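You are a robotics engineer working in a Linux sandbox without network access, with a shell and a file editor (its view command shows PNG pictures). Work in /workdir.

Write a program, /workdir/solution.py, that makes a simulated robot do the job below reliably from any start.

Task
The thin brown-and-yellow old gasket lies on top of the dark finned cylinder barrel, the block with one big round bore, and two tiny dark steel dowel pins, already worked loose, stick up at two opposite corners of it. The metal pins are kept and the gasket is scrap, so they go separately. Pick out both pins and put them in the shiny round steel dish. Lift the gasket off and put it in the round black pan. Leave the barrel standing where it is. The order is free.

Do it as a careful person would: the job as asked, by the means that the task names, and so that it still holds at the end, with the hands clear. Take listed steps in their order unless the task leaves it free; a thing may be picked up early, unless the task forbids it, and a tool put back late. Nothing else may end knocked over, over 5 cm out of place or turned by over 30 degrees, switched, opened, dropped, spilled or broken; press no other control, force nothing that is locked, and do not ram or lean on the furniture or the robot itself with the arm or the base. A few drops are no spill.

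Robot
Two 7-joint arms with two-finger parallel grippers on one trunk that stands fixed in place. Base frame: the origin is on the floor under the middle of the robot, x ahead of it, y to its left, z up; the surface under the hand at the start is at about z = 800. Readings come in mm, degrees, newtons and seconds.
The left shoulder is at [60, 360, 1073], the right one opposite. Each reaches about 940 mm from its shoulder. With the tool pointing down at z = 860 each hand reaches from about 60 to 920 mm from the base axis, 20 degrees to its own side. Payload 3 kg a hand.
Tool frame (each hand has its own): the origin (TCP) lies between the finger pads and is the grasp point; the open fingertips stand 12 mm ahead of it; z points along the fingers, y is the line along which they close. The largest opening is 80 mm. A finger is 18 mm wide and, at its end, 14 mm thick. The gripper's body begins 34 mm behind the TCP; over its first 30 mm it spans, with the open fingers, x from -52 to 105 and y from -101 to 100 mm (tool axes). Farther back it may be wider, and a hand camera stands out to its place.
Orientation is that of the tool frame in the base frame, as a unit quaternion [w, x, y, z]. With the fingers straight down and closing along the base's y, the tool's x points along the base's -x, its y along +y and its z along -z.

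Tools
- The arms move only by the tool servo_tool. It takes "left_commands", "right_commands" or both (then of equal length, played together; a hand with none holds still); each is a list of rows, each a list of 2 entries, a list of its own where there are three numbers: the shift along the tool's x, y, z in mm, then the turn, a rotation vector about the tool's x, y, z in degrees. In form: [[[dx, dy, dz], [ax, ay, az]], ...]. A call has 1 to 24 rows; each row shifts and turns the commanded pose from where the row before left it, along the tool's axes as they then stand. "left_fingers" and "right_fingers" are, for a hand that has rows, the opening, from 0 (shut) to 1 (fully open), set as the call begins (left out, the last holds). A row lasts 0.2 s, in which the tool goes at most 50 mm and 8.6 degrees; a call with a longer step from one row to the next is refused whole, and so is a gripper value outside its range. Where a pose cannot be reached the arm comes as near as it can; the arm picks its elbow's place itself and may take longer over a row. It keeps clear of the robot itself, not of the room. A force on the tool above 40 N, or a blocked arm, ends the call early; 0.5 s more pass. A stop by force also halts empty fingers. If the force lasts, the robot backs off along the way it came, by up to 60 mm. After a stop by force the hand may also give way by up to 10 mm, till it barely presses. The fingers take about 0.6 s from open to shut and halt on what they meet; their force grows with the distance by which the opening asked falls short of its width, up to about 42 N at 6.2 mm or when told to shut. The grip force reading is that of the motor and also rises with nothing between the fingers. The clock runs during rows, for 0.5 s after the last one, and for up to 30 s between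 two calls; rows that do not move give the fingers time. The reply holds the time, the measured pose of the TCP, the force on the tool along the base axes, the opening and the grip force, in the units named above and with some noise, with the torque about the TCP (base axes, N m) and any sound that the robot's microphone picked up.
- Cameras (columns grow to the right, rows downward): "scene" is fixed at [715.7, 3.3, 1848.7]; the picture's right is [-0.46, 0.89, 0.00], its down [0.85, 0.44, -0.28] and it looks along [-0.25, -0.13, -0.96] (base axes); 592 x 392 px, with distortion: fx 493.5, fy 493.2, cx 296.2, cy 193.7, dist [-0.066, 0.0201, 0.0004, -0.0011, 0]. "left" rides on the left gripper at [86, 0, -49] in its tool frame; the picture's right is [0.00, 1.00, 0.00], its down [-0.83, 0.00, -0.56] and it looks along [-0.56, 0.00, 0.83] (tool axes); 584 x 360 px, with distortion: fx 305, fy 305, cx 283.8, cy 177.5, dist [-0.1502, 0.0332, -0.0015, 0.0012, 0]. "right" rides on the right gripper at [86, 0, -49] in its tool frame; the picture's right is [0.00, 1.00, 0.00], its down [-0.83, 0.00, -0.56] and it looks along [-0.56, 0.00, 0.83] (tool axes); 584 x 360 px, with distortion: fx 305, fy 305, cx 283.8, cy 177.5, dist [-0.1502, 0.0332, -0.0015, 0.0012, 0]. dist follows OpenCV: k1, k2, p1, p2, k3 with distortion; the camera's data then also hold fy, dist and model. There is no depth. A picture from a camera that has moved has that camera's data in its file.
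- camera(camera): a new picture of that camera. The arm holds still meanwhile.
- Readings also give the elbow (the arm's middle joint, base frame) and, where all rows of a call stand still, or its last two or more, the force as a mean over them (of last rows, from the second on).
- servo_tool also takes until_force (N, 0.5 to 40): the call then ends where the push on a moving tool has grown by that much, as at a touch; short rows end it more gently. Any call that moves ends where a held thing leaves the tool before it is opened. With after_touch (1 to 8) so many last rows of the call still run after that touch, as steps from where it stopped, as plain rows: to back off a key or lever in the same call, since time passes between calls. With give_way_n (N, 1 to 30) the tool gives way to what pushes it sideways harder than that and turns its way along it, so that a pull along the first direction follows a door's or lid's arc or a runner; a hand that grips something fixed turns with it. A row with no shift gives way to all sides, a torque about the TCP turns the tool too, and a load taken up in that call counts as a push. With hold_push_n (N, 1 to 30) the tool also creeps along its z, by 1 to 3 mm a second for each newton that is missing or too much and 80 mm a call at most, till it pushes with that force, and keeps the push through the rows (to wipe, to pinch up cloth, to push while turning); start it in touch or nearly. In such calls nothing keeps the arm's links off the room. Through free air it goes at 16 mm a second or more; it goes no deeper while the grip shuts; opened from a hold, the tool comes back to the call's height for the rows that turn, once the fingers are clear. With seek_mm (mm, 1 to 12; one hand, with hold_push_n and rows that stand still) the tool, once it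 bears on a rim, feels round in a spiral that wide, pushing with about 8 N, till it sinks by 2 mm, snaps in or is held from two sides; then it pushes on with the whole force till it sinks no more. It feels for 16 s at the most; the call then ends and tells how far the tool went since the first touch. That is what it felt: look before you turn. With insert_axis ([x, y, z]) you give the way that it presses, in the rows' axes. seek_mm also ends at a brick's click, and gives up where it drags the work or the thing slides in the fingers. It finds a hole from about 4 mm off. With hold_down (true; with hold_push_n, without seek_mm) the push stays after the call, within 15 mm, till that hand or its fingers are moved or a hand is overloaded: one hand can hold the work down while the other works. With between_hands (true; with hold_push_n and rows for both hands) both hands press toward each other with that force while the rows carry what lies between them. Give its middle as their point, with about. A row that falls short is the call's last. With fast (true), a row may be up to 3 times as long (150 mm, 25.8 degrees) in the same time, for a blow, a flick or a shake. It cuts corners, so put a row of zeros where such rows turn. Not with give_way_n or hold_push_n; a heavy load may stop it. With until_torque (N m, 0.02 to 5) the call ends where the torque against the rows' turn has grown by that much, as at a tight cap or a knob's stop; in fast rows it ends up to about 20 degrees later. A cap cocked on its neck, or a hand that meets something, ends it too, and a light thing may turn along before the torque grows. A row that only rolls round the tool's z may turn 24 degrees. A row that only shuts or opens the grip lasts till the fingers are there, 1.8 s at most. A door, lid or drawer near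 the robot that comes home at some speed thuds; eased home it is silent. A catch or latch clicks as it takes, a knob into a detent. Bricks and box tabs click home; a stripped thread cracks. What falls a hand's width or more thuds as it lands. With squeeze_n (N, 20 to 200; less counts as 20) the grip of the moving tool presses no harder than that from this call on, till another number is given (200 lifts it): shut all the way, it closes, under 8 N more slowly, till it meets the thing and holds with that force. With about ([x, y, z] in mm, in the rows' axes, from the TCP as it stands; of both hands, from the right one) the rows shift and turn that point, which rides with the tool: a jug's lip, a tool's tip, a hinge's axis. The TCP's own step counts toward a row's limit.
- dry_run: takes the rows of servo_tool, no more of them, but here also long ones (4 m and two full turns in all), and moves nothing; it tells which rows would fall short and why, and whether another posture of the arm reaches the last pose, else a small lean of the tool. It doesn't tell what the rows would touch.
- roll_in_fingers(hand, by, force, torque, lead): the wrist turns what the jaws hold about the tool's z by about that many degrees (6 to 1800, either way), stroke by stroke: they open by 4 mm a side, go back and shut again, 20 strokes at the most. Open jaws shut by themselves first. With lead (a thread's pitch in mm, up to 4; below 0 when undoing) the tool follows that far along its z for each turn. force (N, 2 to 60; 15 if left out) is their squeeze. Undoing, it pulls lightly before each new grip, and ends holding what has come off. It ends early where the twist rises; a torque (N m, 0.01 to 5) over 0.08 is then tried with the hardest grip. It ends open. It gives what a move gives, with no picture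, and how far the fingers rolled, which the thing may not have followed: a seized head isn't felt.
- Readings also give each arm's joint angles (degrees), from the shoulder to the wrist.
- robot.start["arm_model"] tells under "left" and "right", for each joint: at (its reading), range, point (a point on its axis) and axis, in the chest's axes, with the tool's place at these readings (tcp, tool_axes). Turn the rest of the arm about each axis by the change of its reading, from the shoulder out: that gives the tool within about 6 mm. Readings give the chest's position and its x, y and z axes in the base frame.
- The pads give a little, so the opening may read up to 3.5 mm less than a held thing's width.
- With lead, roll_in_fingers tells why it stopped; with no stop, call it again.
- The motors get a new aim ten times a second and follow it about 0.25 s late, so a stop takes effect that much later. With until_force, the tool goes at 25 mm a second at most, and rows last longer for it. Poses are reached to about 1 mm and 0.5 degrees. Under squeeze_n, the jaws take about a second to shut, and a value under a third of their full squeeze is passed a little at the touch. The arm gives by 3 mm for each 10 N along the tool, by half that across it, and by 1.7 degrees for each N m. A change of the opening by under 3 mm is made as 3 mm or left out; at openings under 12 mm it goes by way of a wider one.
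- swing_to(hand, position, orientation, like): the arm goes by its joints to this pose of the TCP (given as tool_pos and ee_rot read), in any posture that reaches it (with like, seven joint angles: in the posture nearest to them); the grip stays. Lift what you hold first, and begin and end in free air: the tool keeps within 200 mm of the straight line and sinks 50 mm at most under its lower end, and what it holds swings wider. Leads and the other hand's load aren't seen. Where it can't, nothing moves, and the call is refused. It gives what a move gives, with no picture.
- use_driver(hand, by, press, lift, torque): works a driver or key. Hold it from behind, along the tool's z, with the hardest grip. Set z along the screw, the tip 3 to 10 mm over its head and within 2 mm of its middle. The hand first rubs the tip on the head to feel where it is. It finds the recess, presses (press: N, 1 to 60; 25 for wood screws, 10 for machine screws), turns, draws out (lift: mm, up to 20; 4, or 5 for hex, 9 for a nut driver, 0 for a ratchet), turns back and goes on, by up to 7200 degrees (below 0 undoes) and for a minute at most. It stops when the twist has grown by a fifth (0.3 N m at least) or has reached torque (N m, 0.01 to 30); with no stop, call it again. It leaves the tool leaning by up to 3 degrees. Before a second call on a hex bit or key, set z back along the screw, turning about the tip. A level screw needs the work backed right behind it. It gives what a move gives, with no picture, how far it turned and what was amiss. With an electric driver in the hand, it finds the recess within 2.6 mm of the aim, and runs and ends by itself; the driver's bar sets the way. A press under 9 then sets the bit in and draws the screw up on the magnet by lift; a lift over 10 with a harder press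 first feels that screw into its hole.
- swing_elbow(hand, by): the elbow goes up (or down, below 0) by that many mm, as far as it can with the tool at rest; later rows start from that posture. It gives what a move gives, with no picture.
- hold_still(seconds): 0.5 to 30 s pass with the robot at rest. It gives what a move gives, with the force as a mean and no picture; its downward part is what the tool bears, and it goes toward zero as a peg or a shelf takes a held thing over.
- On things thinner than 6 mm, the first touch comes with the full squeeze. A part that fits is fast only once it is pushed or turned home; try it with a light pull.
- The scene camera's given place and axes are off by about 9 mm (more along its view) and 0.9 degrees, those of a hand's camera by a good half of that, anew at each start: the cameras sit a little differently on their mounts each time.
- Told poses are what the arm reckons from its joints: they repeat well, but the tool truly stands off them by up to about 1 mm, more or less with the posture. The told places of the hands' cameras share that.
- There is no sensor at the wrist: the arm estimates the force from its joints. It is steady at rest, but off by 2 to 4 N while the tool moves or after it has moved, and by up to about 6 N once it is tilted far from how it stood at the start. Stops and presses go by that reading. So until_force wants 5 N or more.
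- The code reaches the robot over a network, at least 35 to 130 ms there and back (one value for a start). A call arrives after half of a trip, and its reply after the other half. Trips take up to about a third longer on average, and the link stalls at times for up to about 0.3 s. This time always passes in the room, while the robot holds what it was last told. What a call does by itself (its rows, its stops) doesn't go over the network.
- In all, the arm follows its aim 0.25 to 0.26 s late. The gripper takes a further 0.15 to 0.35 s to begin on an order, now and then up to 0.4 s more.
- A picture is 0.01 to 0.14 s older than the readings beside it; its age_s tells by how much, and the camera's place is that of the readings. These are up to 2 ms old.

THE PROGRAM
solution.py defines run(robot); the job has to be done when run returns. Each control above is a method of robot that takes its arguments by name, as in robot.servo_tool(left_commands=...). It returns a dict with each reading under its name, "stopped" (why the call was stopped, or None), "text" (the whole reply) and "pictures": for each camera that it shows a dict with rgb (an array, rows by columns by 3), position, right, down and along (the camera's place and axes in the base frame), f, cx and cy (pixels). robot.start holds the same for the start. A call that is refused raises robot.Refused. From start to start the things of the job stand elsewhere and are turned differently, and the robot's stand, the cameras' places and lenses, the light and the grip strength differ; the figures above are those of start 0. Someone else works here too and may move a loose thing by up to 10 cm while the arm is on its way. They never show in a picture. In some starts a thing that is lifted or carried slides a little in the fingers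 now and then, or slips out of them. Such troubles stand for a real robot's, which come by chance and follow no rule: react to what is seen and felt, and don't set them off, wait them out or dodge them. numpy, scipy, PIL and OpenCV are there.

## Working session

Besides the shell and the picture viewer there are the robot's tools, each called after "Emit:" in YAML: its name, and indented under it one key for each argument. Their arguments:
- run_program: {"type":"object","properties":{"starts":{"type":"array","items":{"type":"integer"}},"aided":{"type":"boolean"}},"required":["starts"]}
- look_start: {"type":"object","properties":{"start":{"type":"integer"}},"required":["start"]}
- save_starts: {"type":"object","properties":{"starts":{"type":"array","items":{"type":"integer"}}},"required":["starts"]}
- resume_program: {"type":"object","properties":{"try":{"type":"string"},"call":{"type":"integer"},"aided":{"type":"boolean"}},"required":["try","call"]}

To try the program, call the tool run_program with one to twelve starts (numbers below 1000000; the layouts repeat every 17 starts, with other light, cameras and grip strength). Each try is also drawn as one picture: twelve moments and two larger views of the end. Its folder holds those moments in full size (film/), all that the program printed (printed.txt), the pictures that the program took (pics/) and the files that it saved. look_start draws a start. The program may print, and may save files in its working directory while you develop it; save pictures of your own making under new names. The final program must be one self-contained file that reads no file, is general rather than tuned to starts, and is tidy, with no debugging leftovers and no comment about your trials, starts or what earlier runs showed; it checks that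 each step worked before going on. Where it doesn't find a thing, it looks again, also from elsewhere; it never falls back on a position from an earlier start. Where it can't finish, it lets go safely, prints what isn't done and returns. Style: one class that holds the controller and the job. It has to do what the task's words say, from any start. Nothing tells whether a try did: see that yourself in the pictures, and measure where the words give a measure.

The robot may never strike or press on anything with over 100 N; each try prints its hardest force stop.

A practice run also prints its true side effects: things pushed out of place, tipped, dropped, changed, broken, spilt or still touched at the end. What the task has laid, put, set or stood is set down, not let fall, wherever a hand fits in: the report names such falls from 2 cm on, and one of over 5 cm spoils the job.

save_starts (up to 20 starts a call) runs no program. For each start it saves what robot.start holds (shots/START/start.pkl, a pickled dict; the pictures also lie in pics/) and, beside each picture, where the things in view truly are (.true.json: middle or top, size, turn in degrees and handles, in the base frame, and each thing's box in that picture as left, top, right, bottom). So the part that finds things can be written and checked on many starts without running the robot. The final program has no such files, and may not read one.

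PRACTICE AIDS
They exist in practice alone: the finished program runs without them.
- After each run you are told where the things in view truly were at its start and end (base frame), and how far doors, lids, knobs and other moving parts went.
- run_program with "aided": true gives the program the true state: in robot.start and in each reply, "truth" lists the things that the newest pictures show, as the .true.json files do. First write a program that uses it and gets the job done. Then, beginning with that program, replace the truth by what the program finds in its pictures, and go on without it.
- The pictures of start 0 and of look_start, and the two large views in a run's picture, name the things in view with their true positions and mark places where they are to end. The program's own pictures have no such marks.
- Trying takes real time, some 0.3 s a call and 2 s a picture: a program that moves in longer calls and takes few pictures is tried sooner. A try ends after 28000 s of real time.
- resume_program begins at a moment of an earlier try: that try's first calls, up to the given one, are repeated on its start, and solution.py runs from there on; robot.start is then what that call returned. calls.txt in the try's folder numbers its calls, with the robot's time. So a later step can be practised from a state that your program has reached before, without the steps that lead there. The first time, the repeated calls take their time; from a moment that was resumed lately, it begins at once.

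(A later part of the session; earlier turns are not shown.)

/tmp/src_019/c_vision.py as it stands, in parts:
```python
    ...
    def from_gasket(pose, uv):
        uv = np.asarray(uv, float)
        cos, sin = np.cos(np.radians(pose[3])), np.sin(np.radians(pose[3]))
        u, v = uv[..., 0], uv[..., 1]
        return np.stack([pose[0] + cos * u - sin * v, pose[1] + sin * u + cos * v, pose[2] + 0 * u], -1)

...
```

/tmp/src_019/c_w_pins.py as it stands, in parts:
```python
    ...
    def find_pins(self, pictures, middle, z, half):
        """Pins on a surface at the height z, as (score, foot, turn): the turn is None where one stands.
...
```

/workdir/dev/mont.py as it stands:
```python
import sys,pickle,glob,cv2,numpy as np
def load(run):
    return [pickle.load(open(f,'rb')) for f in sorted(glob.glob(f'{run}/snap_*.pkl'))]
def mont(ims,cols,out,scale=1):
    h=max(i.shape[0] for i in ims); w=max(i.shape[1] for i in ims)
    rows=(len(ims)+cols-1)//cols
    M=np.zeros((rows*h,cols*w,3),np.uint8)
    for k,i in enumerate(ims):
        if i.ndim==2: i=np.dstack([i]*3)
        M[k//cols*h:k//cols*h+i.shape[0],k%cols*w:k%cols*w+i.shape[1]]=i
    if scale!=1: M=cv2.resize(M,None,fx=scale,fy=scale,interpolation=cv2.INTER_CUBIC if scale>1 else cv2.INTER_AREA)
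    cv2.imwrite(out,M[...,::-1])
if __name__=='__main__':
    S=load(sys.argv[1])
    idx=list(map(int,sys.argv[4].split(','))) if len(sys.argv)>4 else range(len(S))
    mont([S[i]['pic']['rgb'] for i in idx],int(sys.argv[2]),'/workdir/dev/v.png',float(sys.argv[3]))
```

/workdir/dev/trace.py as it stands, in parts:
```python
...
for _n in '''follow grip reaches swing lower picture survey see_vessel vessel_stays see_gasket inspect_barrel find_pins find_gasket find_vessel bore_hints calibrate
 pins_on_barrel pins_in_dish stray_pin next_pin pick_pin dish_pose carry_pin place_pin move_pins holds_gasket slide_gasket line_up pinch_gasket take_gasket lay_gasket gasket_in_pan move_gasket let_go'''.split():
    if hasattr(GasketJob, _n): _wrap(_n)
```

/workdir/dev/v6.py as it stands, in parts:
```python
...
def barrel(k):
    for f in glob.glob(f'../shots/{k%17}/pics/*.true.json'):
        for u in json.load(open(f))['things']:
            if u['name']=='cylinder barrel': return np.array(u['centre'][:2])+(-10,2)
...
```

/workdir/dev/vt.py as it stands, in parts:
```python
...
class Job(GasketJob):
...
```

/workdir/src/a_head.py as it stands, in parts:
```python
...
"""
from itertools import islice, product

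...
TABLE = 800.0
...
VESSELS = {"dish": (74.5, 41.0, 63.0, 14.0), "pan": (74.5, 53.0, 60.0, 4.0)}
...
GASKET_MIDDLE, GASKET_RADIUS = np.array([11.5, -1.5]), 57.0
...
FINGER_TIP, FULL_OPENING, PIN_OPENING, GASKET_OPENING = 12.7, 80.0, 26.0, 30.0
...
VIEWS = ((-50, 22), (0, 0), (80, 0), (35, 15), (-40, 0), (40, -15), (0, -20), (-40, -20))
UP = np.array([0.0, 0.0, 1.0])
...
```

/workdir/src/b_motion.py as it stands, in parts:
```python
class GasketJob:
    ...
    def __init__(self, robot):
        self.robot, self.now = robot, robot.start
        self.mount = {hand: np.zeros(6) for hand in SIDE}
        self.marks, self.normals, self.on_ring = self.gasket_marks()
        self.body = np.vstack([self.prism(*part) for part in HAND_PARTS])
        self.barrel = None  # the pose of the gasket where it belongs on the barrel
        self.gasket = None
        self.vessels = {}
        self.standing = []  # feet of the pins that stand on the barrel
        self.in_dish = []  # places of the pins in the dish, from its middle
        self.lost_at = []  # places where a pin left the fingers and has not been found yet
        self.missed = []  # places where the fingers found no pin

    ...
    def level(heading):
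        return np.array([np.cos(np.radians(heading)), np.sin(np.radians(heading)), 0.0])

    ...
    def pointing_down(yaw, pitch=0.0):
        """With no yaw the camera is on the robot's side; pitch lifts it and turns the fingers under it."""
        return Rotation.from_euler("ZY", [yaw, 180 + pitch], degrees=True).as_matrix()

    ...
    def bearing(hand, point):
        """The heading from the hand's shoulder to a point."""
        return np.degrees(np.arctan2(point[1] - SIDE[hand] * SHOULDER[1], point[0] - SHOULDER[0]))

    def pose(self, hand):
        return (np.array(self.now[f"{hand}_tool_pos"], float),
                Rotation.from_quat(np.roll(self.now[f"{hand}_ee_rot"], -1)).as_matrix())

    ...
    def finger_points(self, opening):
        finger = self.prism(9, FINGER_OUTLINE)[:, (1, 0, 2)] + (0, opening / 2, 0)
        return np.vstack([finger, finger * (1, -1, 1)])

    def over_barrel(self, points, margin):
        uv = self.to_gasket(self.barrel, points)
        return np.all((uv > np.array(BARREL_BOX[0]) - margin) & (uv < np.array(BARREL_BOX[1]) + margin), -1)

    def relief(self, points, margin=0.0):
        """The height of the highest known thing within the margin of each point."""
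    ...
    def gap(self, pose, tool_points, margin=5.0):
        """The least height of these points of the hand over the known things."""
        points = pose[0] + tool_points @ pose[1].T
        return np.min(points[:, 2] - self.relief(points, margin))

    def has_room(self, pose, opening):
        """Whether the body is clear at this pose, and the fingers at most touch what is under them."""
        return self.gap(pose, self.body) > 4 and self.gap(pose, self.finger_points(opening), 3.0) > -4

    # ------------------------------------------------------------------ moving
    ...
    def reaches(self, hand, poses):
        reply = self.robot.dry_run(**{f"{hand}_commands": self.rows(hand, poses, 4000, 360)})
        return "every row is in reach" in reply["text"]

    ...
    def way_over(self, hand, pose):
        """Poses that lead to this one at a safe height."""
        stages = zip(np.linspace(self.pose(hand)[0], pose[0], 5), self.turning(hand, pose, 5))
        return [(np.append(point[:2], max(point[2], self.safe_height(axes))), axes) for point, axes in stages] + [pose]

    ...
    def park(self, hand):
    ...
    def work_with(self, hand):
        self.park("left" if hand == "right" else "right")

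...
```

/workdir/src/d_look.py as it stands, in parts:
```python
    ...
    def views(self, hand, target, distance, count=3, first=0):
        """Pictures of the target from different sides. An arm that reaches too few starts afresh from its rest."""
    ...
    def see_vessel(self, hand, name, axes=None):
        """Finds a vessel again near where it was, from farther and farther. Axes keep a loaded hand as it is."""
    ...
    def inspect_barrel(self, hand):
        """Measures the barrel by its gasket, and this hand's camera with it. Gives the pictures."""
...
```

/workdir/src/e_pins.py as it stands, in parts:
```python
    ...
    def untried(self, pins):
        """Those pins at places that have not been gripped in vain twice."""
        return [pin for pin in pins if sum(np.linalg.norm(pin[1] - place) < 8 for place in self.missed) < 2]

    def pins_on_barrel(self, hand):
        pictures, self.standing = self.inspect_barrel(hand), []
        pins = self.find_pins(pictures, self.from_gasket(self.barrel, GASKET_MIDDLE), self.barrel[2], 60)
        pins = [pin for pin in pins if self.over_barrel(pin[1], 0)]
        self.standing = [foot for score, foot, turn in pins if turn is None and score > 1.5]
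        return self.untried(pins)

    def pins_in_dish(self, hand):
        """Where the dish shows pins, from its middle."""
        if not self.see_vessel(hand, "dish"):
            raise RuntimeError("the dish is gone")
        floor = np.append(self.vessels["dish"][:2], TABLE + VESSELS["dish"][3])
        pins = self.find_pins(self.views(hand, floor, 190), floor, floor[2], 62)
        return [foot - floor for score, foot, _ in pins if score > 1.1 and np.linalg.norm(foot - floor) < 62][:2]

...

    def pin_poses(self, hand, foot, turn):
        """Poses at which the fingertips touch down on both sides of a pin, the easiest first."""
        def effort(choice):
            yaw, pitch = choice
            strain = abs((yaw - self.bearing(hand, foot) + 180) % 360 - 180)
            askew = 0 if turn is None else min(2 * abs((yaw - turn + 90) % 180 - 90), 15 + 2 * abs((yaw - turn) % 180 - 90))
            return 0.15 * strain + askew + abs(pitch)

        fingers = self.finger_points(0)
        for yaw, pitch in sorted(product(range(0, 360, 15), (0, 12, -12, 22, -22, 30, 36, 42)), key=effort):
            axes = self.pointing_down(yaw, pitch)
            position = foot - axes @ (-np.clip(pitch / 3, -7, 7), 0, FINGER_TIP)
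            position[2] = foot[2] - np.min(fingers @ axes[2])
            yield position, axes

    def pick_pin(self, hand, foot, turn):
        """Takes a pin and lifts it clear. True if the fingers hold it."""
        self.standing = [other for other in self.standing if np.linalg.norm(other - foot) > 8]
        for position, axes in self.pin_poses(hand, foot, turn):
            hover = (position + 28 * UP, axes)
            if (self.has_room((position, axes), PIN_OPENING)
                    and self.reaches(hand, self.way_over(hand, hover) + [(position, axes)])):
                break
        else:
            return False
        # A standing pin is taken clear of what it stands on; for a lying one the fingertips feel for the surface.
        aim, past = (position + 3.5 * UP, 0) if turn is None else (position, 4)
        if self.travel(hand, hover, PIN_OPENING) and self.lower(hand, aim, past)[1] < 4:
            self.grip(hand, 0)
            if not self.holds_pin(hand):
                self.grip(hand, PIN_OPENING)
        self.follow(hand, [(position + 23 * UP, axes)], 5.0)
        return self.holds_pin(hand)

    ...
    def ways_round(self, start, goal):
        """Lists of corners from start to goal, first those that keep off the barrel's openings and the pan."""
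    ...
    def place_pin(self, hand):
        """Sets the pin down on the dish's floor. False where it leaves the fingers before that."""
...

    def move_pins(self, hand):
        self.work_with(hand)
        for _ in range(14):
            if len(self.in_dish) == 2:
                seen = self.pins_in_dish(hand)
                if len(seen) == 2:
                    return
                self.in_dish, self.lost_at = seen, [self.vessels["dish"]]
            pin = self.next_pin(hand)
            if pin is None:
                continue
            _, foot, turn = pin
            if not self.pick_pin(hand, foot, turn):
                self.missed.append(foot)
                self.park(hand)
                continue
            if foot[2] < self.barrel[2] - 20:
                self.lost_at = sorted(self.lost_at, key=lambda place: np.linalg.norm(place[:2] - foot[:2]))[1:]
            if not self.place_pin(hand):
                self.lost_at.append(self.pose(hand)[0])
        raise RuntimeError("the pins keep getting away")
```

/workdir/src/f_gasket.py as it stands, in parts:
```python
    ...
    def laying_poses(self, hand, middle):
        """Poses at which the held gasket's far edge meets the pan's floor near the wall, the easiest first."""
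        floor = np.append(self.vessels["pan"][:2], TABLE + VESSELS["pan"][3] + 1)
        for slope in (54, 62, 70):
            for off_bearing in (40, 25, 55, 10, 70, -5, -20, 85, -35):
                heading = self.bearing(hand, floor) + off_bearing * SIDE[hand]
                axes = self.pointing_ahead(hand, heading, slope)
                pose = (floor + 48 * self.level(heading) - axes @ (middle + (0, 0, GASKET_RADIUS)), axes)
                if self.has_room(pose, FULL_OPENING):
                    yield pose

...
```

View /workdir/v.png

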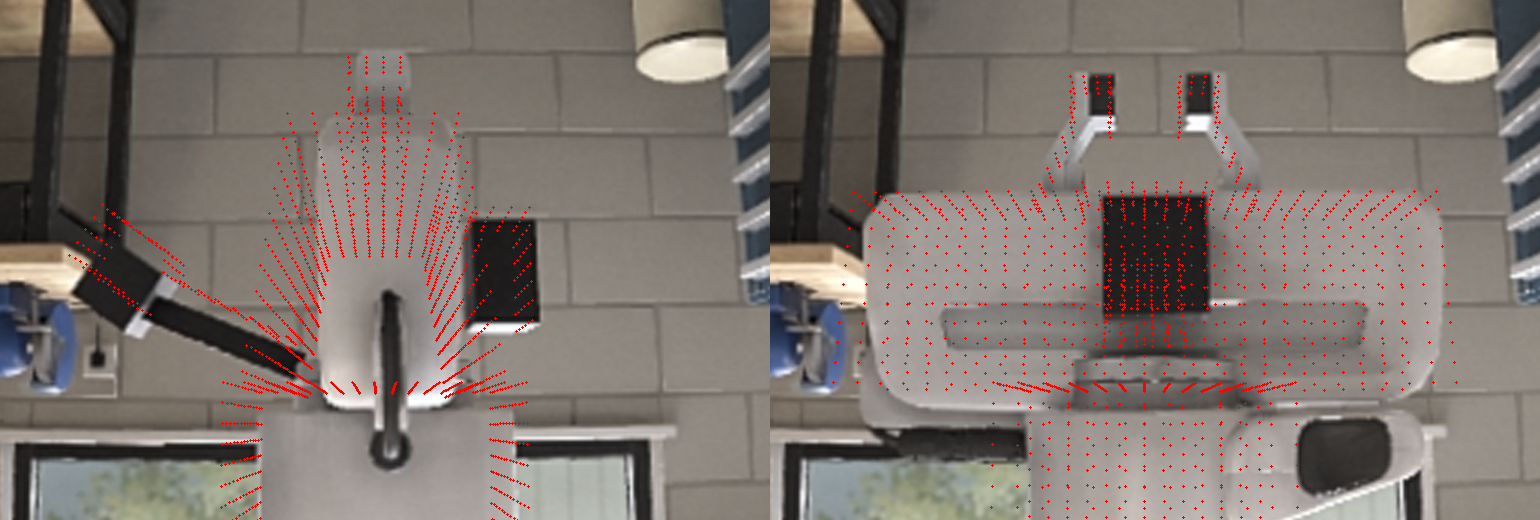

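```bash
cd /workdir; sed -i 's/np.clip(pitch \/ 3, -7, 7)/np.clip(pitch \/ 3, -8, 8)/' src/e_pins.py; cat > /tmp/a.py <<'E'
exec(open('/workdir/dev/vt.py').read())
J=Job(); J.barrel=np.array([580,-50,889.5,0.]); J.vessels={'dish':np.array([496,-412,841.]),'pan':np.array([466,173,853.])}
def first(foot,turn):
    for pos,ax in J.pin_poses('right',np.array(foot,float),turn):
        if J.has_room((pos,ax),PIN_OPENING):
            y,p,_=Rotation.from_matrix(ax@np.diag([-1,1,-1])).as_euler('ZYX',degrees=True); return '%4d/%3d'%(round(y),round(p))
    return '    -   '
t0=time.time()
for name,f in (('near',lambda d:(534.5-d,-50,800)),('right',lambda d:(585,-106-d,800)),('left',lambda d:(585,2+d,800)),('far',lambda d:(639.5+d,-50,800)),
   ('dish near',lambda d:(496-74.5-d,-412,800)),('dish far',lambda d:(496+74.5+d,-412,800)),('pan right',lambda d:(466,173-74.5-d,800)),('in pan',lambda d:(466,173-60+d,804)),('in pan2',lambda d:(466+60-d,173,804))):
    print(name)
    for d in (-5,0,4,8,14,22,32):
        print('  %3d'%d,[first(f(d),t) for t in (None,0,45,90)])
print(time.time()-t0)
for dish,pan,b in (((496,-412),(466,173),(580,-50)),((456,-62),(511,239),(630,0)),((764,-143),(480,287),(530,100)),((867,-371),(489,176),(680,0)),((392,-216),(490,198),(530,0))):
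    J.barrel=np.array([*b,889.5,0.]); J.vessels={'dish':np.array([*dish,841.]),'pan':np.array([*pan,853.])}
    for uv in ((15,-30),(-15,30)):
        print([(np.array(c)-b).astype(int).tolist() for c in J.ways_round(J.from_gasket(J.barrel,uv),J.vessels['dish'])[0]])
E
python3 /tmp/a.py
```

```text
near
   -5 ['    -   ', '    -   ', '    -   ', '    -   ']
    0 ['    -   ', '    -   ', '    -   ', '    -   ']
    4 ['    -   ', '    -   ', '    -   ', '    -   ']
    8 ['    -   ', '    -   ', '    -   ', '    -   ']
   14 ['    -   ', '    -   ', '    -   ', '    -   ']
   22 [' 180/ 30', ' 180/ 30', ' 180/ 30', ' 180/ 30']
   32 [' 165/ 30', ' 180/ 30', '-150/ 42', ' 180/ 30']
right
   -5 ['    -   ', '    -   ', '    -   ', '    -   ']
    0 ['    -   ', '    -   ', '    -   ', '    -   ']
    4 ['    -   ', '    -   ', '    -   ', '    -   ']
    8 ['    -   ', '    -   ', '    -   ', '    -   ']
   14 ['    -   ', '    -   ', '    -   ', '    -   ']
   22 [' -90/ 30', ' -90/ 30', ' -90/ 30', ' -90/ 30']
   32 [' -75/ 30', ' -90/ 30', '-120/ 42', ' -90/ 30']
left
   -5 ['    -   ', '    -   ', '    -   ', '    -   ']
    0 ['    -   ', '    -   ', '    -   ', '    -   ']
    4 ['    -   ', '    -   ', '    -   ', '    -   ']
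    8 ['    -   ', '    -   ', '    -   ', '    -   ']
   14 ['    -   ', '    -   ', '    -   ', '    -   ']
   22 ['  90/ 30', '  90/ 30', '  90/ 30', '  90/ 30']
   32 ['  90/ 30', '  90/ 30', ' 120/ 42', '  90/ 30']
far
   -5 ['    -   ', '    -   ', '    -   ', '    -   ']
    0 ['    -   ', '    -   ', '    -   ', '    -   ']
    4 ['    -   ', '    -   ', '    -   ', '    -   ']
    8 ['    -   ', '    -   ', '    -   ', '    -   ']
   14 ['    -   ', '    -   ', '    -   ', '    -   ']
   22 ['   0/ 30', '   0/ 30', '   0/ 30', '   0/ 30']
   32 ['  15/ 30', '   0/ 30', '  30/ 42', '   0/ 30']
dish near
   -5 ['    -   ', '    -   ', '    -   ', '    -   ']
    0 ['    -   ', '    -   ', '    -   ', '    -   ']
    4 ['    -   ', '    -   ', '    -   ', '    -   ']
    8 ['    -   ', '    -   ', '    -   ', '    -   ']
   14 ['   0/  0', '   0/  0', '   0/  0', '   0/  0']
   22 [' -15/  0', '   0/  0', '  15/  0', '   0/  0']
   32 [' -15/  0', '   0/  0', '  30/  0', '   0/  0']
dish far
   -5 ['    -   ', '    -   ', '    -   ', '    -   ']
    0 ['    -   ', '    -   ', '    -   ', '    -   ']
    4 ['    -   ', '    -   ', '    -   ', '    -   ']
    8 ['    -   ', '    -   ', '    -   ', '    -   ']
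   14 ['   0/  0', '   0/  0', '   0/  0', '   0/  0']
   22 ['   0/  0', '   0/  0', '  15/  0', '   0/  0']
   32 ['   0/  0', '   0/  0', '  30/  0', '   0/  0']
pan right
   -5 ['    -   ', '    -   ', '    -   ', '    -   ']
    0 ['    -   ', '    -   ', '    -   ', '    -   ']
    4 ['    -   ', '    -   ', '    -   ', '    -   ']
    8 ['    -   ', '    -   ', '    -   ', '    -   ']
   14 ['    -   ', '    -   ', '    -   ', '    -   ']
   22 ['  90/-22', '  90/-22', '  90/-22', '  90/-22']
   32 ['  90/-12', '  90/-12', ' -60/ 22', '  90/-12']
in pan
   -5 ['    -   ', '    -   ', '    -   ', '    -   ']
    0 ['    -   ', '    -   ', '    -   ', '    -   ']
    4 ['    -   ', '    -   ', '    -   ', '    -   ']
    8 ['    -   ', '    -   ', '    -   ', '    -   ']
   14 ['    -   ', '    -   ', '    -   ', '    -   ']
   22 ['    -   ', '    -   ', '    -   ', '    -   ']
   32 ['    -   ', '    -   ', '    -   ', '    -   ']
in pan2
   -5 ['    -   ', '    -   ', '    -   ', '    -   ']
    0 ['    -   ', '    -   ', '    -   ', '    -   ']
    4 ['    -   ', '    -   ', '    -   ', '    -   ']
    8 ['    -   ', '    -   ', '    -   ', '    -   ']
   14 ['    -   ', '    -   ', '    -   ', '    -   ']
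   22 ['    -   ', '    -   ', '    -   ', '    -   ']
   32 ['    -   ', '    -   ', '    -   ', '    -   ']
11.543530941009521
[[15, -30], [15, -141], [-84, -362]]
[[-15, 30], [-130, 30], [-84, -362]]
[[15, -30], [15, -141], [-130, -141], [-174, -62]]
[[-15, 30], [-130, 30], [-174, -62]]
[[15, -30], [15, -141], [234, -243]]
[[-15, 30], [-130, 30], [-130, -141], [234, -243]]
[[15, -30], [15, -141], [187, -371]]
[[-15, 30], [-130, 30], [-130, -141], [187, -371]]
[[15, -30], [15, -141], [-138, -216]]
[[-15, 30], [-130, 30], [-138, -216]]
```

```bash
cd /workdir; python3 - <<'E'
def sub(f,a,b):
    s=open(f).read(); assert s.count(a)==1,(f,a,s.count(a)); open(f,'w').write(s.replace(a,b))
H='src/a_head.py'; M='src/b_motion.py'; P='src/e_pins.py'
sub(M,'''    def has_room(self, pose, opening):
        """Whether the body is clear at this pose, and the fingers at most touch what is under them."""
        return self.gap(pose, self.body) > 4 and self.gap(pose, self.finger_points(opening), 3.0) > -4
''','''    def has_room(self, pose, opening, tight=False):
        """Whether the fingers at most touch what is under them, and the body is clear or, if tight, does the same."""
        margin, least = (2.5, -3) if tight else (5.0, 4)
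        return self.gap(pose, self.body, margin) > least and self.gap(pose, self.finger_points(opening), margin / 2) > -4
''')
s=open(P).read()
a=s.index('    def pin_poses'); b=s.index('        # A standing pin is taken')
s=s[:a]+'''    def pin_poses(self, hand, foot, turn):
        """Poses with room at which the fingertips touch down on both sides of a pin, the easiest first."""
        def effort(choice):
            yaw, pitch, off_middle = choice
            strain = abs((yaw - self.bearing(hand, foot) + 180) % 360 - 180)
            askew = 0 if turn is None else abs((yaw - turn + 90) % 180 - 90)
            return 0.15 * strain + min(2 * askew, 15 + 2 * (90 - askew)) + abs(pitch) + 6 * abs(off_middle)

        choices = sorted(product(range(0, 360, 15), (0, 12, -12, 22, -22, 30, 38), (0, 5, -5)), key=effort)
        fingers = self.finger_points(0)
        for tight, (yaw, pitch, off_middle) in product((False, True), choices):
            axes, on_tip = self.pointing_down(yaw, pitch), off_middle - np.clip(pitch / 3, -8, 8)
            position = foot - axes @ (on_tip, 0, FINGER_TIP)
            position[2] = foot[2] - np.min(fingers @ axes[2])
            if abs(on_tip) <= 8 and self.has_room((position, axes), PIN_OPENING, tight):
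                yield position, axes

    def pick_pin(self, hand, foot, turn):
        """Takes a pin and lifts it clear. True if the fingers hold it."""
        self.standing = [other for other in self.standing if np.linalg.norm(other - foot) > 8]
        for position, axes in islice(self.pin_poses(hand, foot, turn), 60):
            hover = (position + 28 * UP, axes)
            if self.reaches(hand, self.way_over(hand, hover) + [(position, axes)]):
                break
        else:
            return False
'''+s[b:]
open(P,'w').write(s)
E
sed -i 's/if J.has_room((pos,ax),PIN_OPENING):/if 1:/; s/(-5,0,4,8,14,22,32)/(4,8,12,15,18,22,32)/; /^for dish,pan/,$d' /tmp/a.py; echo "print(first((519.7,0,800),90))" >> /tmp/a.py; python3 /tmp/a.py
```

```text
near
    4 ['    -   ', '    -   ', '    -   ', '    -   ']
    8 ['    -   ', '    -   ', '    -   ', '    -   ']
   12 [' 180/ 38', ' 180/ 38', ' 180/ 38', ' 180/ 38']
   15 [' 180/ 30', ' 180/ 30', ' 180/ 30', ' 180/ 30']
   18 [' 180/ 30', ' 180/ 30', ' 180/ 30', ' 180/ 30']
   22 [' 180/ 30', ' 180/ 30', ' 180/ 30', ' 180/ 30']
   32 [' 165/ 30', ' 180/ 30', '-150/ 38', ' 180/ 30']
right
    4 ['    -   ', '    -   ', '    -   ', '    -   ']
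    8 ['    -   ', '    -   ', '    -   ', '    -   ']
   12 [' -90/ 38', ' -90/ 38', ' -90/ 38', ' -90/ 38']
   15 [' -90/ 30', ' -90/ 30', ' -90/ 30', ' -90/ 30']
   18 [' -90/ 30', ' -90/ 30', ' -90/ 30', ' -90/ 30']
   22 [' -90/ 30', ' -90/ 30', ' -90/ 30', ' -90/ 30']
   32 [' -75/ 30', ' -90/ 30', '-120/ 38', ' -90/ 30']
left
    4 ['    -   ', '    -   ', '    -   ', '    -   ']
    8 ['    -   ', '    -   ', '    -   ', '    -   ']
   12 ['  90/ 38', '  90/ 38', '  90/ 38', '  90/ 38']
   15 ['  90/ 30', '  90/ 30', '  90/ 30', '  90/ 30']
   18 ['  90/ 30', '  90/ 30', '  90/ 30', '  90/ 30']
   22 ['  90/ 30', '  90/ 30', '  90/ 30', '  90/ 30']
   32 ['  90/ 30', '  90/ 30', ' 120/ 38', '  90/ 30']
far
    4 ['    -   ', '    -   ', '    -   ', '    -   ']
    8 ['    -   ', '    -   ', '    -   ', '    -   ']
   12 ['   0/ 38', '   0/ 38', '   0/ 38', '   0/ 38']
   15 ['   0/ 30', '   0/ 30', '   0/ 30', '   0/ 30']
   18 ['   0/ 30', '   0/ 30', '   0/ 30', '   0/ 30']
   22 ['   0/ 30', '   0/ 30', '  15/ 30', '   0/ 30']
   32 ['  15/ 30', '   0/ 30', '  30/ 38', '   0/ 30']
dish near
    4 ['    -   ', '    -   ', '    -   ', '    -   ']
    8 ['   0/  0', '   0/  0', '   0/  0', '   0/  0']
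   12 [' -15/  0', '   0/  0', '  15/  0', '   0/  0']
   15 ['   0/  0', '   0/  0', '   0/  0', '   0/  0']
   18 [' -15/  0', '   0/  0', '  15/  0', '   0/  0']
   22 [' -15/  0', '   0/  0', '  15/  0', '   0/  0']
   32 [' -15/  0', '   0/  0', '  45/-12', '   0/  0']
dish far
    4 ['    -   ', '    -   ', '    -   ', '    -   ']
    8 ['   0/  0', '   0/  0', '   0/  0', '   0/  0']
   12 ['   0/  0', '   0/  0', '  15/  0', '   0/  0']
   15 ['   0/  0', '   0/  0', '   0/  0', '   0/  0']
   18 ['   0/  0', '   0/  0', '  15/  0', '   0/  0']
   22 ['   0/  0', '   0/  0', '  15/  0', '   0/  0']
   32 ['   0/  0', '   0/  0', '  45/ 12', '   0/  0']
pan right
    4 ['    -   ', '    -   ', '    -   ', '    -   ']
    8 ['    -   ', '    -   ', '    -   ', '    -   ']
   12 ['  90/-12', '  90/-12', '  90/-12', '  90/-12']
   15 ['  90/-22', '  90/-22', '  90/-22', '  90/-22']
   18 ['  90/-12', '  90/-12', '  90/-12', '  90/-12']
   22 ['  90/-22', '  90/-22', '  90/-22', '  90/-22']
   32 ['  90/-12', '  90/-12', ' -60/ 22', '  90/-12']
in pan
    4 ['    -   ', '    -   ', '    -   ', '    -   ']
    8 ['    -   ', '    -   ', '    -   ', '    -   ']
   12 ['  90/  0', '  90/  0', '  90/  0', '  90/  0']
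   15 ['  90/  0', '  90/  0', '  90/  0', '  90/  0']
   18 ['  90/  0', '  90/  0', '  75/  0', '  90/  0']
   22 ['  75/  0', '  90/  0', '  60/  0', '  90/  0']
   32 ['  45/  0', '   0/  0', '  45/  0', '  90/  0']
in pan2
    4 ['    -   ', '    -   ', '    -   ', '    -   ']
    8 ['    -   ', '    -   ', '    -   ', '    -   ']
   12 ['   0/  0', '   0/  0', '   0/  0', '   0/  0']
   15 ['   0/  0', '   0/  0', '   0/  0', '   0/  0']
   18 ['   0/  0', '   0/  0', '  15/  0', '   0/  0']
   22 ['  15/  0', '   0/  0', '  30/  0', '   0/  0']
   32 ['  45/  0', '   0/  0', '  45/  0', '  90/  0']
23.259776830673218
 150/ 30
```

```bash
cd /workdir; python3 - <<'E'
def sub(f,a,b):
    s=open(f).read(); assert s.count(a)==1,(f,a,s.count(a)); open(f,'w').write(s.replace(a,b))
H='src/a_head.py'; M='src/b_motion.py'; P='src/e_pins.py'
s=open(P).read()
a=s.index('    def pins_on_barrel'); b=s.index('    def pin_poses')
s=s[:a]+'''    def pin_on_barrel(self, hand, least):
        """The clearest pin on the barrel, if it scores at least so much."""
        pictures, self.standing = self.inspect_barrel(hand), []
        pins = self.find_pins(pictures, self.from_gasket(self.barrel, GASKET_MIDDLE), self.barrel[2], 60)
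        pins = [pin for pin in pins if self.over_barrel(pin[1], 0)]
        self.standing = [foot for score, foot, turn in pins if turn is None and score > 1.5]
        return next((pin for pin in self.untried(pins) if pin[0] > least), None)

    def dish_is_full(self, hand, first):
        """Looks where the dish shows pins. True if it shows both."""
        if not self.see_vessel(hand, "dish"):
            raise RuntimeError("the dish is gone")
        floor = self.floor("dish")
        pins = self.find_pins(self.views(hand, floor, 190, first=first), floor, floor[2], 62)
        self.in_dish = [foot - floor for score, foot, _ in pins if score > 0.9 and np.linalg.norm(foot - floor) < 62][:2]
        return len(self.in_dish) == 2

    def stray_pin(self, hand, middle, first):
        """A pin on the table or in the pan around a place: hints from a wide view, checked from close by."""
        wide = self.views(hand, np.append(middle[:2], TABLE), 270, count=1, first=first)
        hints = self.untried(self.find_pins(wide, middle, TABLE, 130))
        for _, hint, _ in [pin for pin in hints if pin[0] > 0.8 and self.relief(pin[1]) < TABLE + 8][:3]:
            pins = self.untried(self.find_pins(self.views(hand, hint, 190), hint, float(self.relief(hint)), 20))
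            if pins and pins[0][0] > 0.9:
                return pins[0]
        return None

    def pins_to_try(self, hand, just_lost):
        """Pins outside the dish, from the likeliest places on. A place is seen afresh after each grip in vain."""
        if just_lost:
            yield from iter(lambda: self.stray_pin(hand, self.lost_at[0], 3), None)
        if (just_lost or len(self.in_dish) == 2) and self.dish_is_full(hand, 0):
            return
        yield from iter(lambda: self.pin_on_barrel(hand, 1.5), None)
        if self.dish_is_full(hand, 3):
            return
        offsets = [np.zeros(3)] * 3 + [170 * self.level(heading) for heading in range(0, 360, 45)]
        for (index, offset), centre in product(enumerate(offsets), self.lost_at[:2] or [self.barrel[:3]]):
            with suppress(RuntimeError):
                yield from iter(lambda: self.stray_pin(hand, centre + offset, 2 * index % len(VIEWS)), None)
        yield from iter(lambda: self.pin_on_barrel(hand, 0.9), None)
        raise RuntimeError("a pin is not to be found, or lies where the fingers cannot take it")

'''+s[b:]
a=s.index('    def move_pins')
s=s[:a]+'''    def take_next_pin(self, hand, just_lost):
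        """True once the fingers hold a pin, False where the dish shows both."""
        for _, foot, turn in islice(self.pins_to_try(hand, just_lost), 12):
            if self.pick_pin(hand, foot, turn):
                return True
            self.missed.append(foot)
            self.park(hand)
        if len(self.in_dish) < 2:
            raise RuntimeError("a pin cannot be gripped")
        return False

    def move_pins(self, hand):
        self.work_with(hand)
        just_lost = False
        for _ in range(10):
            if not self.take_next_pin(hand, just_lost):
                return
            just_lost = not self.place_pin(hand)
            if just_lost:
                self.lost_at.insert(0, self.pose(hand)[0])
        raise RuntimeError("the pins keep getting away")
'''
s=s.replace('''np.append(self.vessels["dish"][:2], TABLE + VESSELS["dish"][3])''','self.floor("dish")')
open(P,'w').write(s)
G='src/f_gasket.py'; s=open(G).read()
s=s.replace('''np.append(self.vessels["pan"][:2], TABLE + VESSELS["pan"][3] + 1)''','self.floor("pan") + UP'); open(G,'w').write(s)
sub(M,'''    def over_barrel(''','''    def floor(self, name):
        """The middle of a vessel's floor."""
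        return np.append(self.vessels[name][:2], TABLE + VESSELS[name][3])

    def over_barrel(''')
sub(M,'places where a pin left the fingers and has not been found yet','places where a pin left the fingers, the latest first')
sub(H,'from itertools','from contextlib import suppress\nfrom itertools')
sub('dev/trace.py','pins_on_barrel pins_in_dish stray_pin next_pin','pin_on_barrel dish_is_full stray_pin take_next_pin')
E
dev/build.sh dev/trace.py; grep -n "left the\|t 90\|90\.1" runs/019_start35/calls.txt | head -5; sed -n '50,62p' runs/019_start35/calls.txt | cut -c1-150
```

```text
1029 solution.py
77:77 90.1 s servo_tool
78:78 90.1 s dry_run
50 55.0 s camera
51 57.1 s servo_tool
52 58.5 s servo_tool
53 59.3 s servo_tool
54 61.0 s servo_tool
55 62.2 s servo_tool
56 62.2 s dry_run
57 65.7 s servo_tool
58 66.5 s servo_tool
59 66.5 s camera
60 66.6 s dry_run
61 69.3 s servo_tool
62 70.0 s servo_tool
```

Emit:
resume_program:
  try: "019_start35"
  call: 77

```text
start 35: the program ran to its end; ended at 371 s after 246 calls; force stops 0; side effects: none; picture: runs/021_start35/film.png
truly, at the start (base frame, mm): dowel pin middle [595.0, -80.0, 896.0], turned -90.0 degrees; steel parts dish middle [496.0, -413.0, 821.0], turned -150.0 degrees; dowel pin middle [565.0, -20.0, 896.0], turned -90.0 degrees; old head gasket middle [595.0, -56.0, 889.0], turned -90.0 degrees; drain pan middle [466.0, 173.0, 826.0], turned 120.0 degrees; cylinder barrel middle [590.0, -52.0, 844.0], turned -90.0 degrees; petrol bottle middle [832.0, 29.0, 843.0], turned 149.0 degrees
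truly, at the end (base frame, mm): dowel pin middle [459.0, -404.0, 821.0], turned -157.0 degrees; steel parts dish middle [488.0, -409.0, 821.0], turned -155.0 degrees; dowel pin middle [432.0, -396.0, 821.0], turned 30.0 degrees; old head gasket middle [469.0, 168.0, 805.0], turned -76.0 degrees; drain pan middle [467.0, 174.0, 826.0], turned 120.0 degrees; air filter box middle [734.0, 438.0, 843.0], turned -90.0 degrees; pressure plate middle [684.0, 545.0, 812.0], turned -90.0 degrees
Not done: not both pins are in the dish (a pin cannot be set down in the dish).
The gasket is in the pan.
```

```bash
cd /workdir; sed -n '/> stray_pin/,/! move_pins/p' runs/021_start35/log.txt | grep -v "picture right" | cut -c1-215 | head -120
```

```text
    > stray_pin right [579.7, -50.5, 890.3] 0
      follow right ([582.5, -53.8, 986.2],z[-0.24, 0.29, -0.93]) -> True | t141.6 p[583.1, -54.6, 986.8] F[1.6, -2.0, 0.4] w79.4  q[17, 18, 7, 107, 21, 62, 63]
      find_pins (pic) [579.7, -50.5, 890.3] 800.00 130 -> ((1.78,[518.7, -1.0, 800.0],90),(1.04,[498.7, -147.5, 800.0],None),(0.85,[703.2, -49.5, 800.0],None),(0.82,[692.2, -65.0, 800.0],90)) cpu0.8
      follow right ([529.3, -13.6, 930.1],z[-0.24, 0.29, -0.93]) -> True | t145.0 p[529.5, -13.1, 929.3] F[2.4, -1.9, 1.1] w79.4  q[21, 18, 10, 116, 24, 51, 65]
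      follow right ([484.6, -1.0, 927.7],z[0.0, 0.0, -1.0]) -> True | t148.4 p[485.2, -1.0, 928.0] F[1.7, -2.3, 0.1] w79.4  q[28, 12, 11, 125, -4, 42, 43]
      follow right ([512.8, -34.7, 927.7],z[0.0, 0.0, -1.0]) -> True | t152.5 p[512.3, -34.1, 928.2] F[1.2, -1.1, 0.0] w79.4  q[16, 13, 19, 125, -6, 42, -40]
      find_pins (pic,pic,pic) [518.7, -1.0, 800.0] 800.00 20 -> ((1.15,[519.2, -0.0, 800.0],90),(0.30,[519.7, -14.0, 800.0],150)) cpu0.2
    < stray_pin (1.15,[519.2, -0.0, 800.0],90)
    > pick_pin right [519.2, -0.0, 800.0] 90
      follow right ([519.7, -0.3, 843.5],z[0.43, -0.25, -0.87]) -> True | t159.4 p[519.0, -0.0, 843.7] F[0.3, -0.4, 0.0] w26.5  q[27, 26, 15, 120, -61, 40, -58]
      > lower right [519.7, -0.3, 815.5] 4
        follow right ([519.7, -0.3, 820.5],z[0.43, -0.25, -0.87]) 5.00 -> True | t160.9 p[519.7, -1.2, 820.6] F[0.1, -0.5, 2.0] w26.5  q[28, 29, 14, 120, -64, 39, -55]
        follow right ([519.7, -0.3, 811.5],z[0.43, -0.25, -0.87]) 1.50 -> False | t162.9 p[519.9, -0.1, 815.0] F[-0.1, -0.5, 1.9] w26.5 the force on the tool changed b q[28, 30, 14, 119, -65, 39, -54]
        follow right ([519.9, -0.1, 817.5],z[0.43, -0.25, -0.87]) 15.00 -> True | t163.6 p[520.2, -0.1, 817.1] F[0.8, -0.8, 0.6] w26.5  q[28, 30, 14, 119, -64, 39, -55]
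      < lower (True,-0.50)
      grip right 0 -> None | t165.8 p[520.2, -0.1, 817.4] F[0.6, -0.7, 0.6] w14.9 
      follow right ([519.7, -0.3, 838.5],z[0.43, -0.25, -0.87]) 5.00 -> True | t167.3 p[520.0, -0.8, 838.6] F[0.5, -1.1, -1.2] w14.9  q[27, 27, 15, 120, -62, 40, -57]
    < pick_pin True
  < take_next_pin True
  > place_pin right
    > dish_pose right ([-29.0, 1.5, 0.0])
    < dish_pose ([498.0, -412.2, 826.7],z[0.0, -0.0, -1.0])
    > carry_pin right ([498.0, -412.2, 826.7],z[0.0, -0.0, -1.0])
      follow right ([498.0, -412.2, 850.0],z[0.0, -0.0, -1.0]) 14.00 -> False | t173.1 p[465.6, -142.4, 850.2] F[1.3, -1.4, 0.0] w0.0  the held thing left the tool;  q[19, 10, 8, 142, -11, 30, 26]
    < carry_pin False
  < place_pin False
  > take_next_pin right True
    > stray_pin right [465.6, -142.4, 850.2] 3
      follow right ([450.5, -153.0, 985.4],z[-0.21, -0.15, -0.97]) -> True | t175.3 p[450.2, -152.6, 986.4] F[1.4, -2.1, -1.3] w79.9  q[18, -3, 9, 133, -1, 64, -6]
      find_pins (pic) [465.6, -142.4, 850.2] 800.00 130 -> ((2.50,[561.1, -149.9, 800.0],None),(1.03,[491.6, -156.4, 800.0],None),(0.91,[380.1, -67.9, 800.0],None),(0.88,[397.1, -242.9, 800.0],None)) cpu0.8
      follow right ([571.6, -162.5, 930.1],z[-0.24, 0.29, -0.93]) -> True | t180.3 p[572.2, -162.9, 930.3] F[1.1, -3.5, 0.8] w79.9  q[13, 15, 2, 119, 23, 56, 51]
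      follow right ([526.9, -149.9, 927.7],z[0.0, 0.0, -1.0]) -> True | t183.7 p[526.4, -149.8, 927.5] F[1.2, -1.0, 1.4] w79.9  q[18, 6, 5, 134, -1, 39, 25]
      follow right ([555.2, -183.5, 927.7],z[0.0, 0.0, -1.0]) -> True | t187.8 p[555.9, -184.3, 928.2] F[0.6, 0.0, -1.1] w79.9  q[10, 8, 9, 131, -2, 40, -58]
      find_pins (pic,pic,pic) [561.1, -149.9, 800.0] 800.00 20 -> ((2.44,[560.1, -149.9, 800.0],None)) cpu0.2
    < stray_pin (2.44,[560.1, -149.9, 800.0],None)
    > pick_pin right [560.1, -149.9, 800.0] None
      follow right ([560.1, -147.9, 843.1],z[0.0, 0.37, -0.93]) -> True | t193.1 p[560.7, -147.4, 842.4] F[2.1, -0.4, 2.1] w25.9  q[2, 21, 18, 131, 35, 24, -102]
      > lower right [560.1, -147.9, 818.6] 0
        follow right ([560.1, -147.9, 823.6],z[0.0, 0.38, -0.93]) 5.00 -> True | t194.4 p[559.5, -147.7, 824.0] F[2.1, -2.0, 1.4] w25.9  q[2, 24, 18, 131, 36, 22, -104]
        follow right ([560.1, -147.9, 818.6],z[0.0, 0.38, -0.93]) 1.50 -> True | t195.8 p[559.4, -147.7, 818.3] F[2.5, -1.1, 1.2] w25.9  q[2, 24, 19, 130, 36, 22, -104]
      < lower (False,-0.35)
      grip right 0 -> None | t198.1 p[560.0, -147.8, 818.8] F[2.2, -1.2, 1.2] w7.3 
      follow right ([560.1, -147.9, 838.1],z[0.0, 0.37, -0.93]) 5.00 -> True | t199.5 p[560.2, -148.0, 838.0] F[1.2, -1.4, -0.7] w7.3  q[2, 22, 18, 131, 35, 24, -102]
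    < pick_pin True
  < take_next_pin True
  > place_pin right
    > dish_pose right ([-29.0, 1.5, 0.0])
    < dish_pose ([498.0, -412.2, 826.7],z[0.0, -0.0, -1.0])
    > carry_pin right ([498.0, -412.2, 826.7],z[0.0, -0.0, -1.0])
      follow right ([498.0, -412.2, 850.0],z[0.0, 0.0, -1.0]) 14.00 -> True | t205.6 p[497.0, -411.4, 849.7] F[1.4, -1.2, -0.5] w7.6  q[8, 7, -14, 148, 5, 23, -3]
    < carry_pin True
    > vessel_stays right dish
      find_vessel pic dish [496.0, -412.0, 841.0] 110 -> None cpu0.0
      > see_vessel right dish z[-0.0, 0.0, -1.0]
        follow right ([442.1, -406.1, 998.8],z[-0.0, 0.0, -1.0]) -> True | t208.4 p[442.1, -406.7, 998.5] F[1.1, -1.7, 0.2] w7.3  q[8, -23, -16, 153, -8, 49, 6]
        find_vessel pic dish [496.0, -412.0, 841.0] 150 -> [496.0, -412.0, 841.0] cpu0.0
      < see_vessel True
    < vessel_stays False
    > dish_pose right ([-29.0, 1.5, 0.0])
    < dish_pose ([498.0, -412.2, 826.7],z[0.0, -0.0, -1.0])
    > carry_pin right ([498.0, -412.2, 826.7],z[0.0, -0.0, -1.0])
      follow right ([498.0, -412.2, 850.0],z[0.0, -0.0, -1.0]) 14.00 -> True | t212.8 p[497.5, -412.1, 849.5] F[-0.1, -0.2, 0.1] w7.3  q[10, 7, -16, 148, 6, 23, -4]
    < carry_pin True
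    > vessel_stays right dish
      find_vessel pic dish [496.0, -412.0, 841.0] 110 -> None cpu0.0
      > see_vessel right dish z[-0.0, 0.0, -1.0]
        follow right ([442.1, -406.1, 998.8],z[-0.0, 0.0, -1.0]) -> True | t216.4 p[442.4, -405.3, 999.2] F[1.2, -2.0, -0.1] w7.3  q[10, -23, -17, 153, -8, 49, 6]
        find_vessel pic dish [496.0, -412.0, 841.0] 150 -> [496.0, -412.0, 841.0] cpu0.0
      < see_vessel True
    < vessel_stays False
    > dish_pose right ([-29.0, 1.5, 0.0])
    < dish_pose ([498.0, -412.2, 826.7],z[0.0, -0.0, -1.0])
    > carry_pin right ([498.0, -412.2, 826.7],z[0.0, -0.0, -1.0])
      follow right ([498.0, -412.2, 850.0],z[0.0, -0.0, -1.0]) 14.00 -> True | t221.6 p[497.2, -414.1, 849.9] F[-0.4, -1.4, 0.1] w7.3  q[12, 7, -18, 149, 5, 23, -4]
    < carry_pin True
    > vessel_stays right dish
      find_vessel pic dish [496.0, -412.0, 841.0] 110 -> None cpu0.0
      > see_vessel right dish z[0.0, -0.0, -1.0]
        follow right ([441.2, -404.8, 998.5],z[0.0, -0.0, -1.0]) -> True | t224.3 p[441.1, -405.6, 999.4] F[0.5, -1.4, -0.5] w7.3  q[9, -24, -16, 154, -9, 49, 7]
        find_vessel pic dish [496.0, -412.0, 841.0] 150 -> [496.0, -412.0, 841.0] cpu0.0
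      < see_vessel True
    < vessel_stays False
    > dish_pose right ([-29.0, 1.5, 0.0])
    < dish_pose ([498.0, -412.2, 826.7],z[0.0, -0.0, -1.0])
    > carry_pin right ([498.0, -412.2, 826.7],z[0.0, -0.0, -1.0])
      follow right ([498.0, -412.2, 850.0],z[0.0, -0.0, -1.0]) 14.00 -> True | t228.8 p[497.6, -410.7, 850.2] F[-1.0, -1.5, -0.4] w7.3  q[11, 7, -17, 148, 5, 23, -4]
    < carry_pin True
    > vessel_stays right dish
      find_vessel pic dish [496.0, -412.0, 841.0] 110 -> None cpu0.0
      > see_vessel right dish z[0.0, -0.0, -1.0]
        follow right ([441.5, -405.2, 998.6],z[0.0, -0.0, -1.0]) -> True | t231.6 p[441.8, -406.6, 997.7] F[1.3, -1.0, -0.1] w7.3  q[11, -23, -19, 153, -9, 49, 6]
        find_vessel pic dish [496.0, -412.0, 841.0] 150 -> [496.0, -412.0, 841.0] cpu0.0
      < see_vessel True
    < vessel_stays False
    > dish_pose right ([-29.0, 1.5, 0.0])
    < dish_pose ([498.0, -412.2, 826.7],z[0.0, -0.0, -1.0])
    > carry_pin right ([498.0, -412.2, 826.7],z[0.0, -0.0, -1.0])
      follow right ([498.0, -412.2, 850.0],z[0.0, -0.0, -1.0]) 14.00 -> True | t236.0 p[497.5, -412.9, 850.2] F[-0.1, -1.1, 1.3] w7.3  q[14, 7, -20, 148, 6, 23, -4]
    < carry_pin True
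    > vessel_stays right dish
      find_vessel pic dish [496.0, -412.0, 841.0] 110 -> None cpu0.0
      > see_vessel right dish z[0.0, -0.0, -1.0]
        follow right ([441.2, -404.8, 998.5],z[0.0, -0.0, -1.0]) -> True | t238.9 p[441.6, -405.4, 998.7] F[0.2, -0.7, 0.2] w7.3  q[11, -24, -18, 154, -10, 49, 8]
        find_vessel pic dish [496.0, -412.0, 841.0] 150 -> [496.0, -412.0, 841.0] cpu0.0
      < see_vessel True
    < vessel_stays False
    > dish_pose right ([-29.0, 1.5, 0.0])
    < dish_pose ([498.0, -412.2, 826.7],z[0.0, -0.0, -1.0])
    > carry_pin right ([498.0, -412.2, 826.7],z[0.0, -0.0, -1.0])
      follow right ([498.0, -412.2, 850.0],z[0.0, -0.0, -1.0]) 14.00 -> True | t243.3 p[497.2, -412.2, 849.8] F[-1.4, -1.5, -1.1] w7.3  q[13, 8, -19, 148, 6, 23, -4]
    < carry_pin True
    > vessel_stays right dish
      find_vessel pic dish [496.0, -412.0, 841.0] 110 -> None cpu0.0
      > see_vessel right dish z[0.0, -0.0, -1.0]
        follow right ([441.5, -405.1, 998.6],z[0.0, -0.0, -1.0]) -> True | t246.1 p[442.7, -406.3, 998.9] F[1.8, -0.9, -0.1] w7.3  q[13, -24, -21, 153, -10, 49, 8]
        find_vessel pic dish [496.0, -412.0, 841.0] 150 -> [496.0, -412.0, 841.0] cpu0.0
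      < see_vessel True
    < vessel_stays False
    > dish_pose right ([-29.0, 1.5, 0.0])
    < dish_pose ([498.0, -412.2, 826.7],z[0.0, -0.0, -1.0])
```

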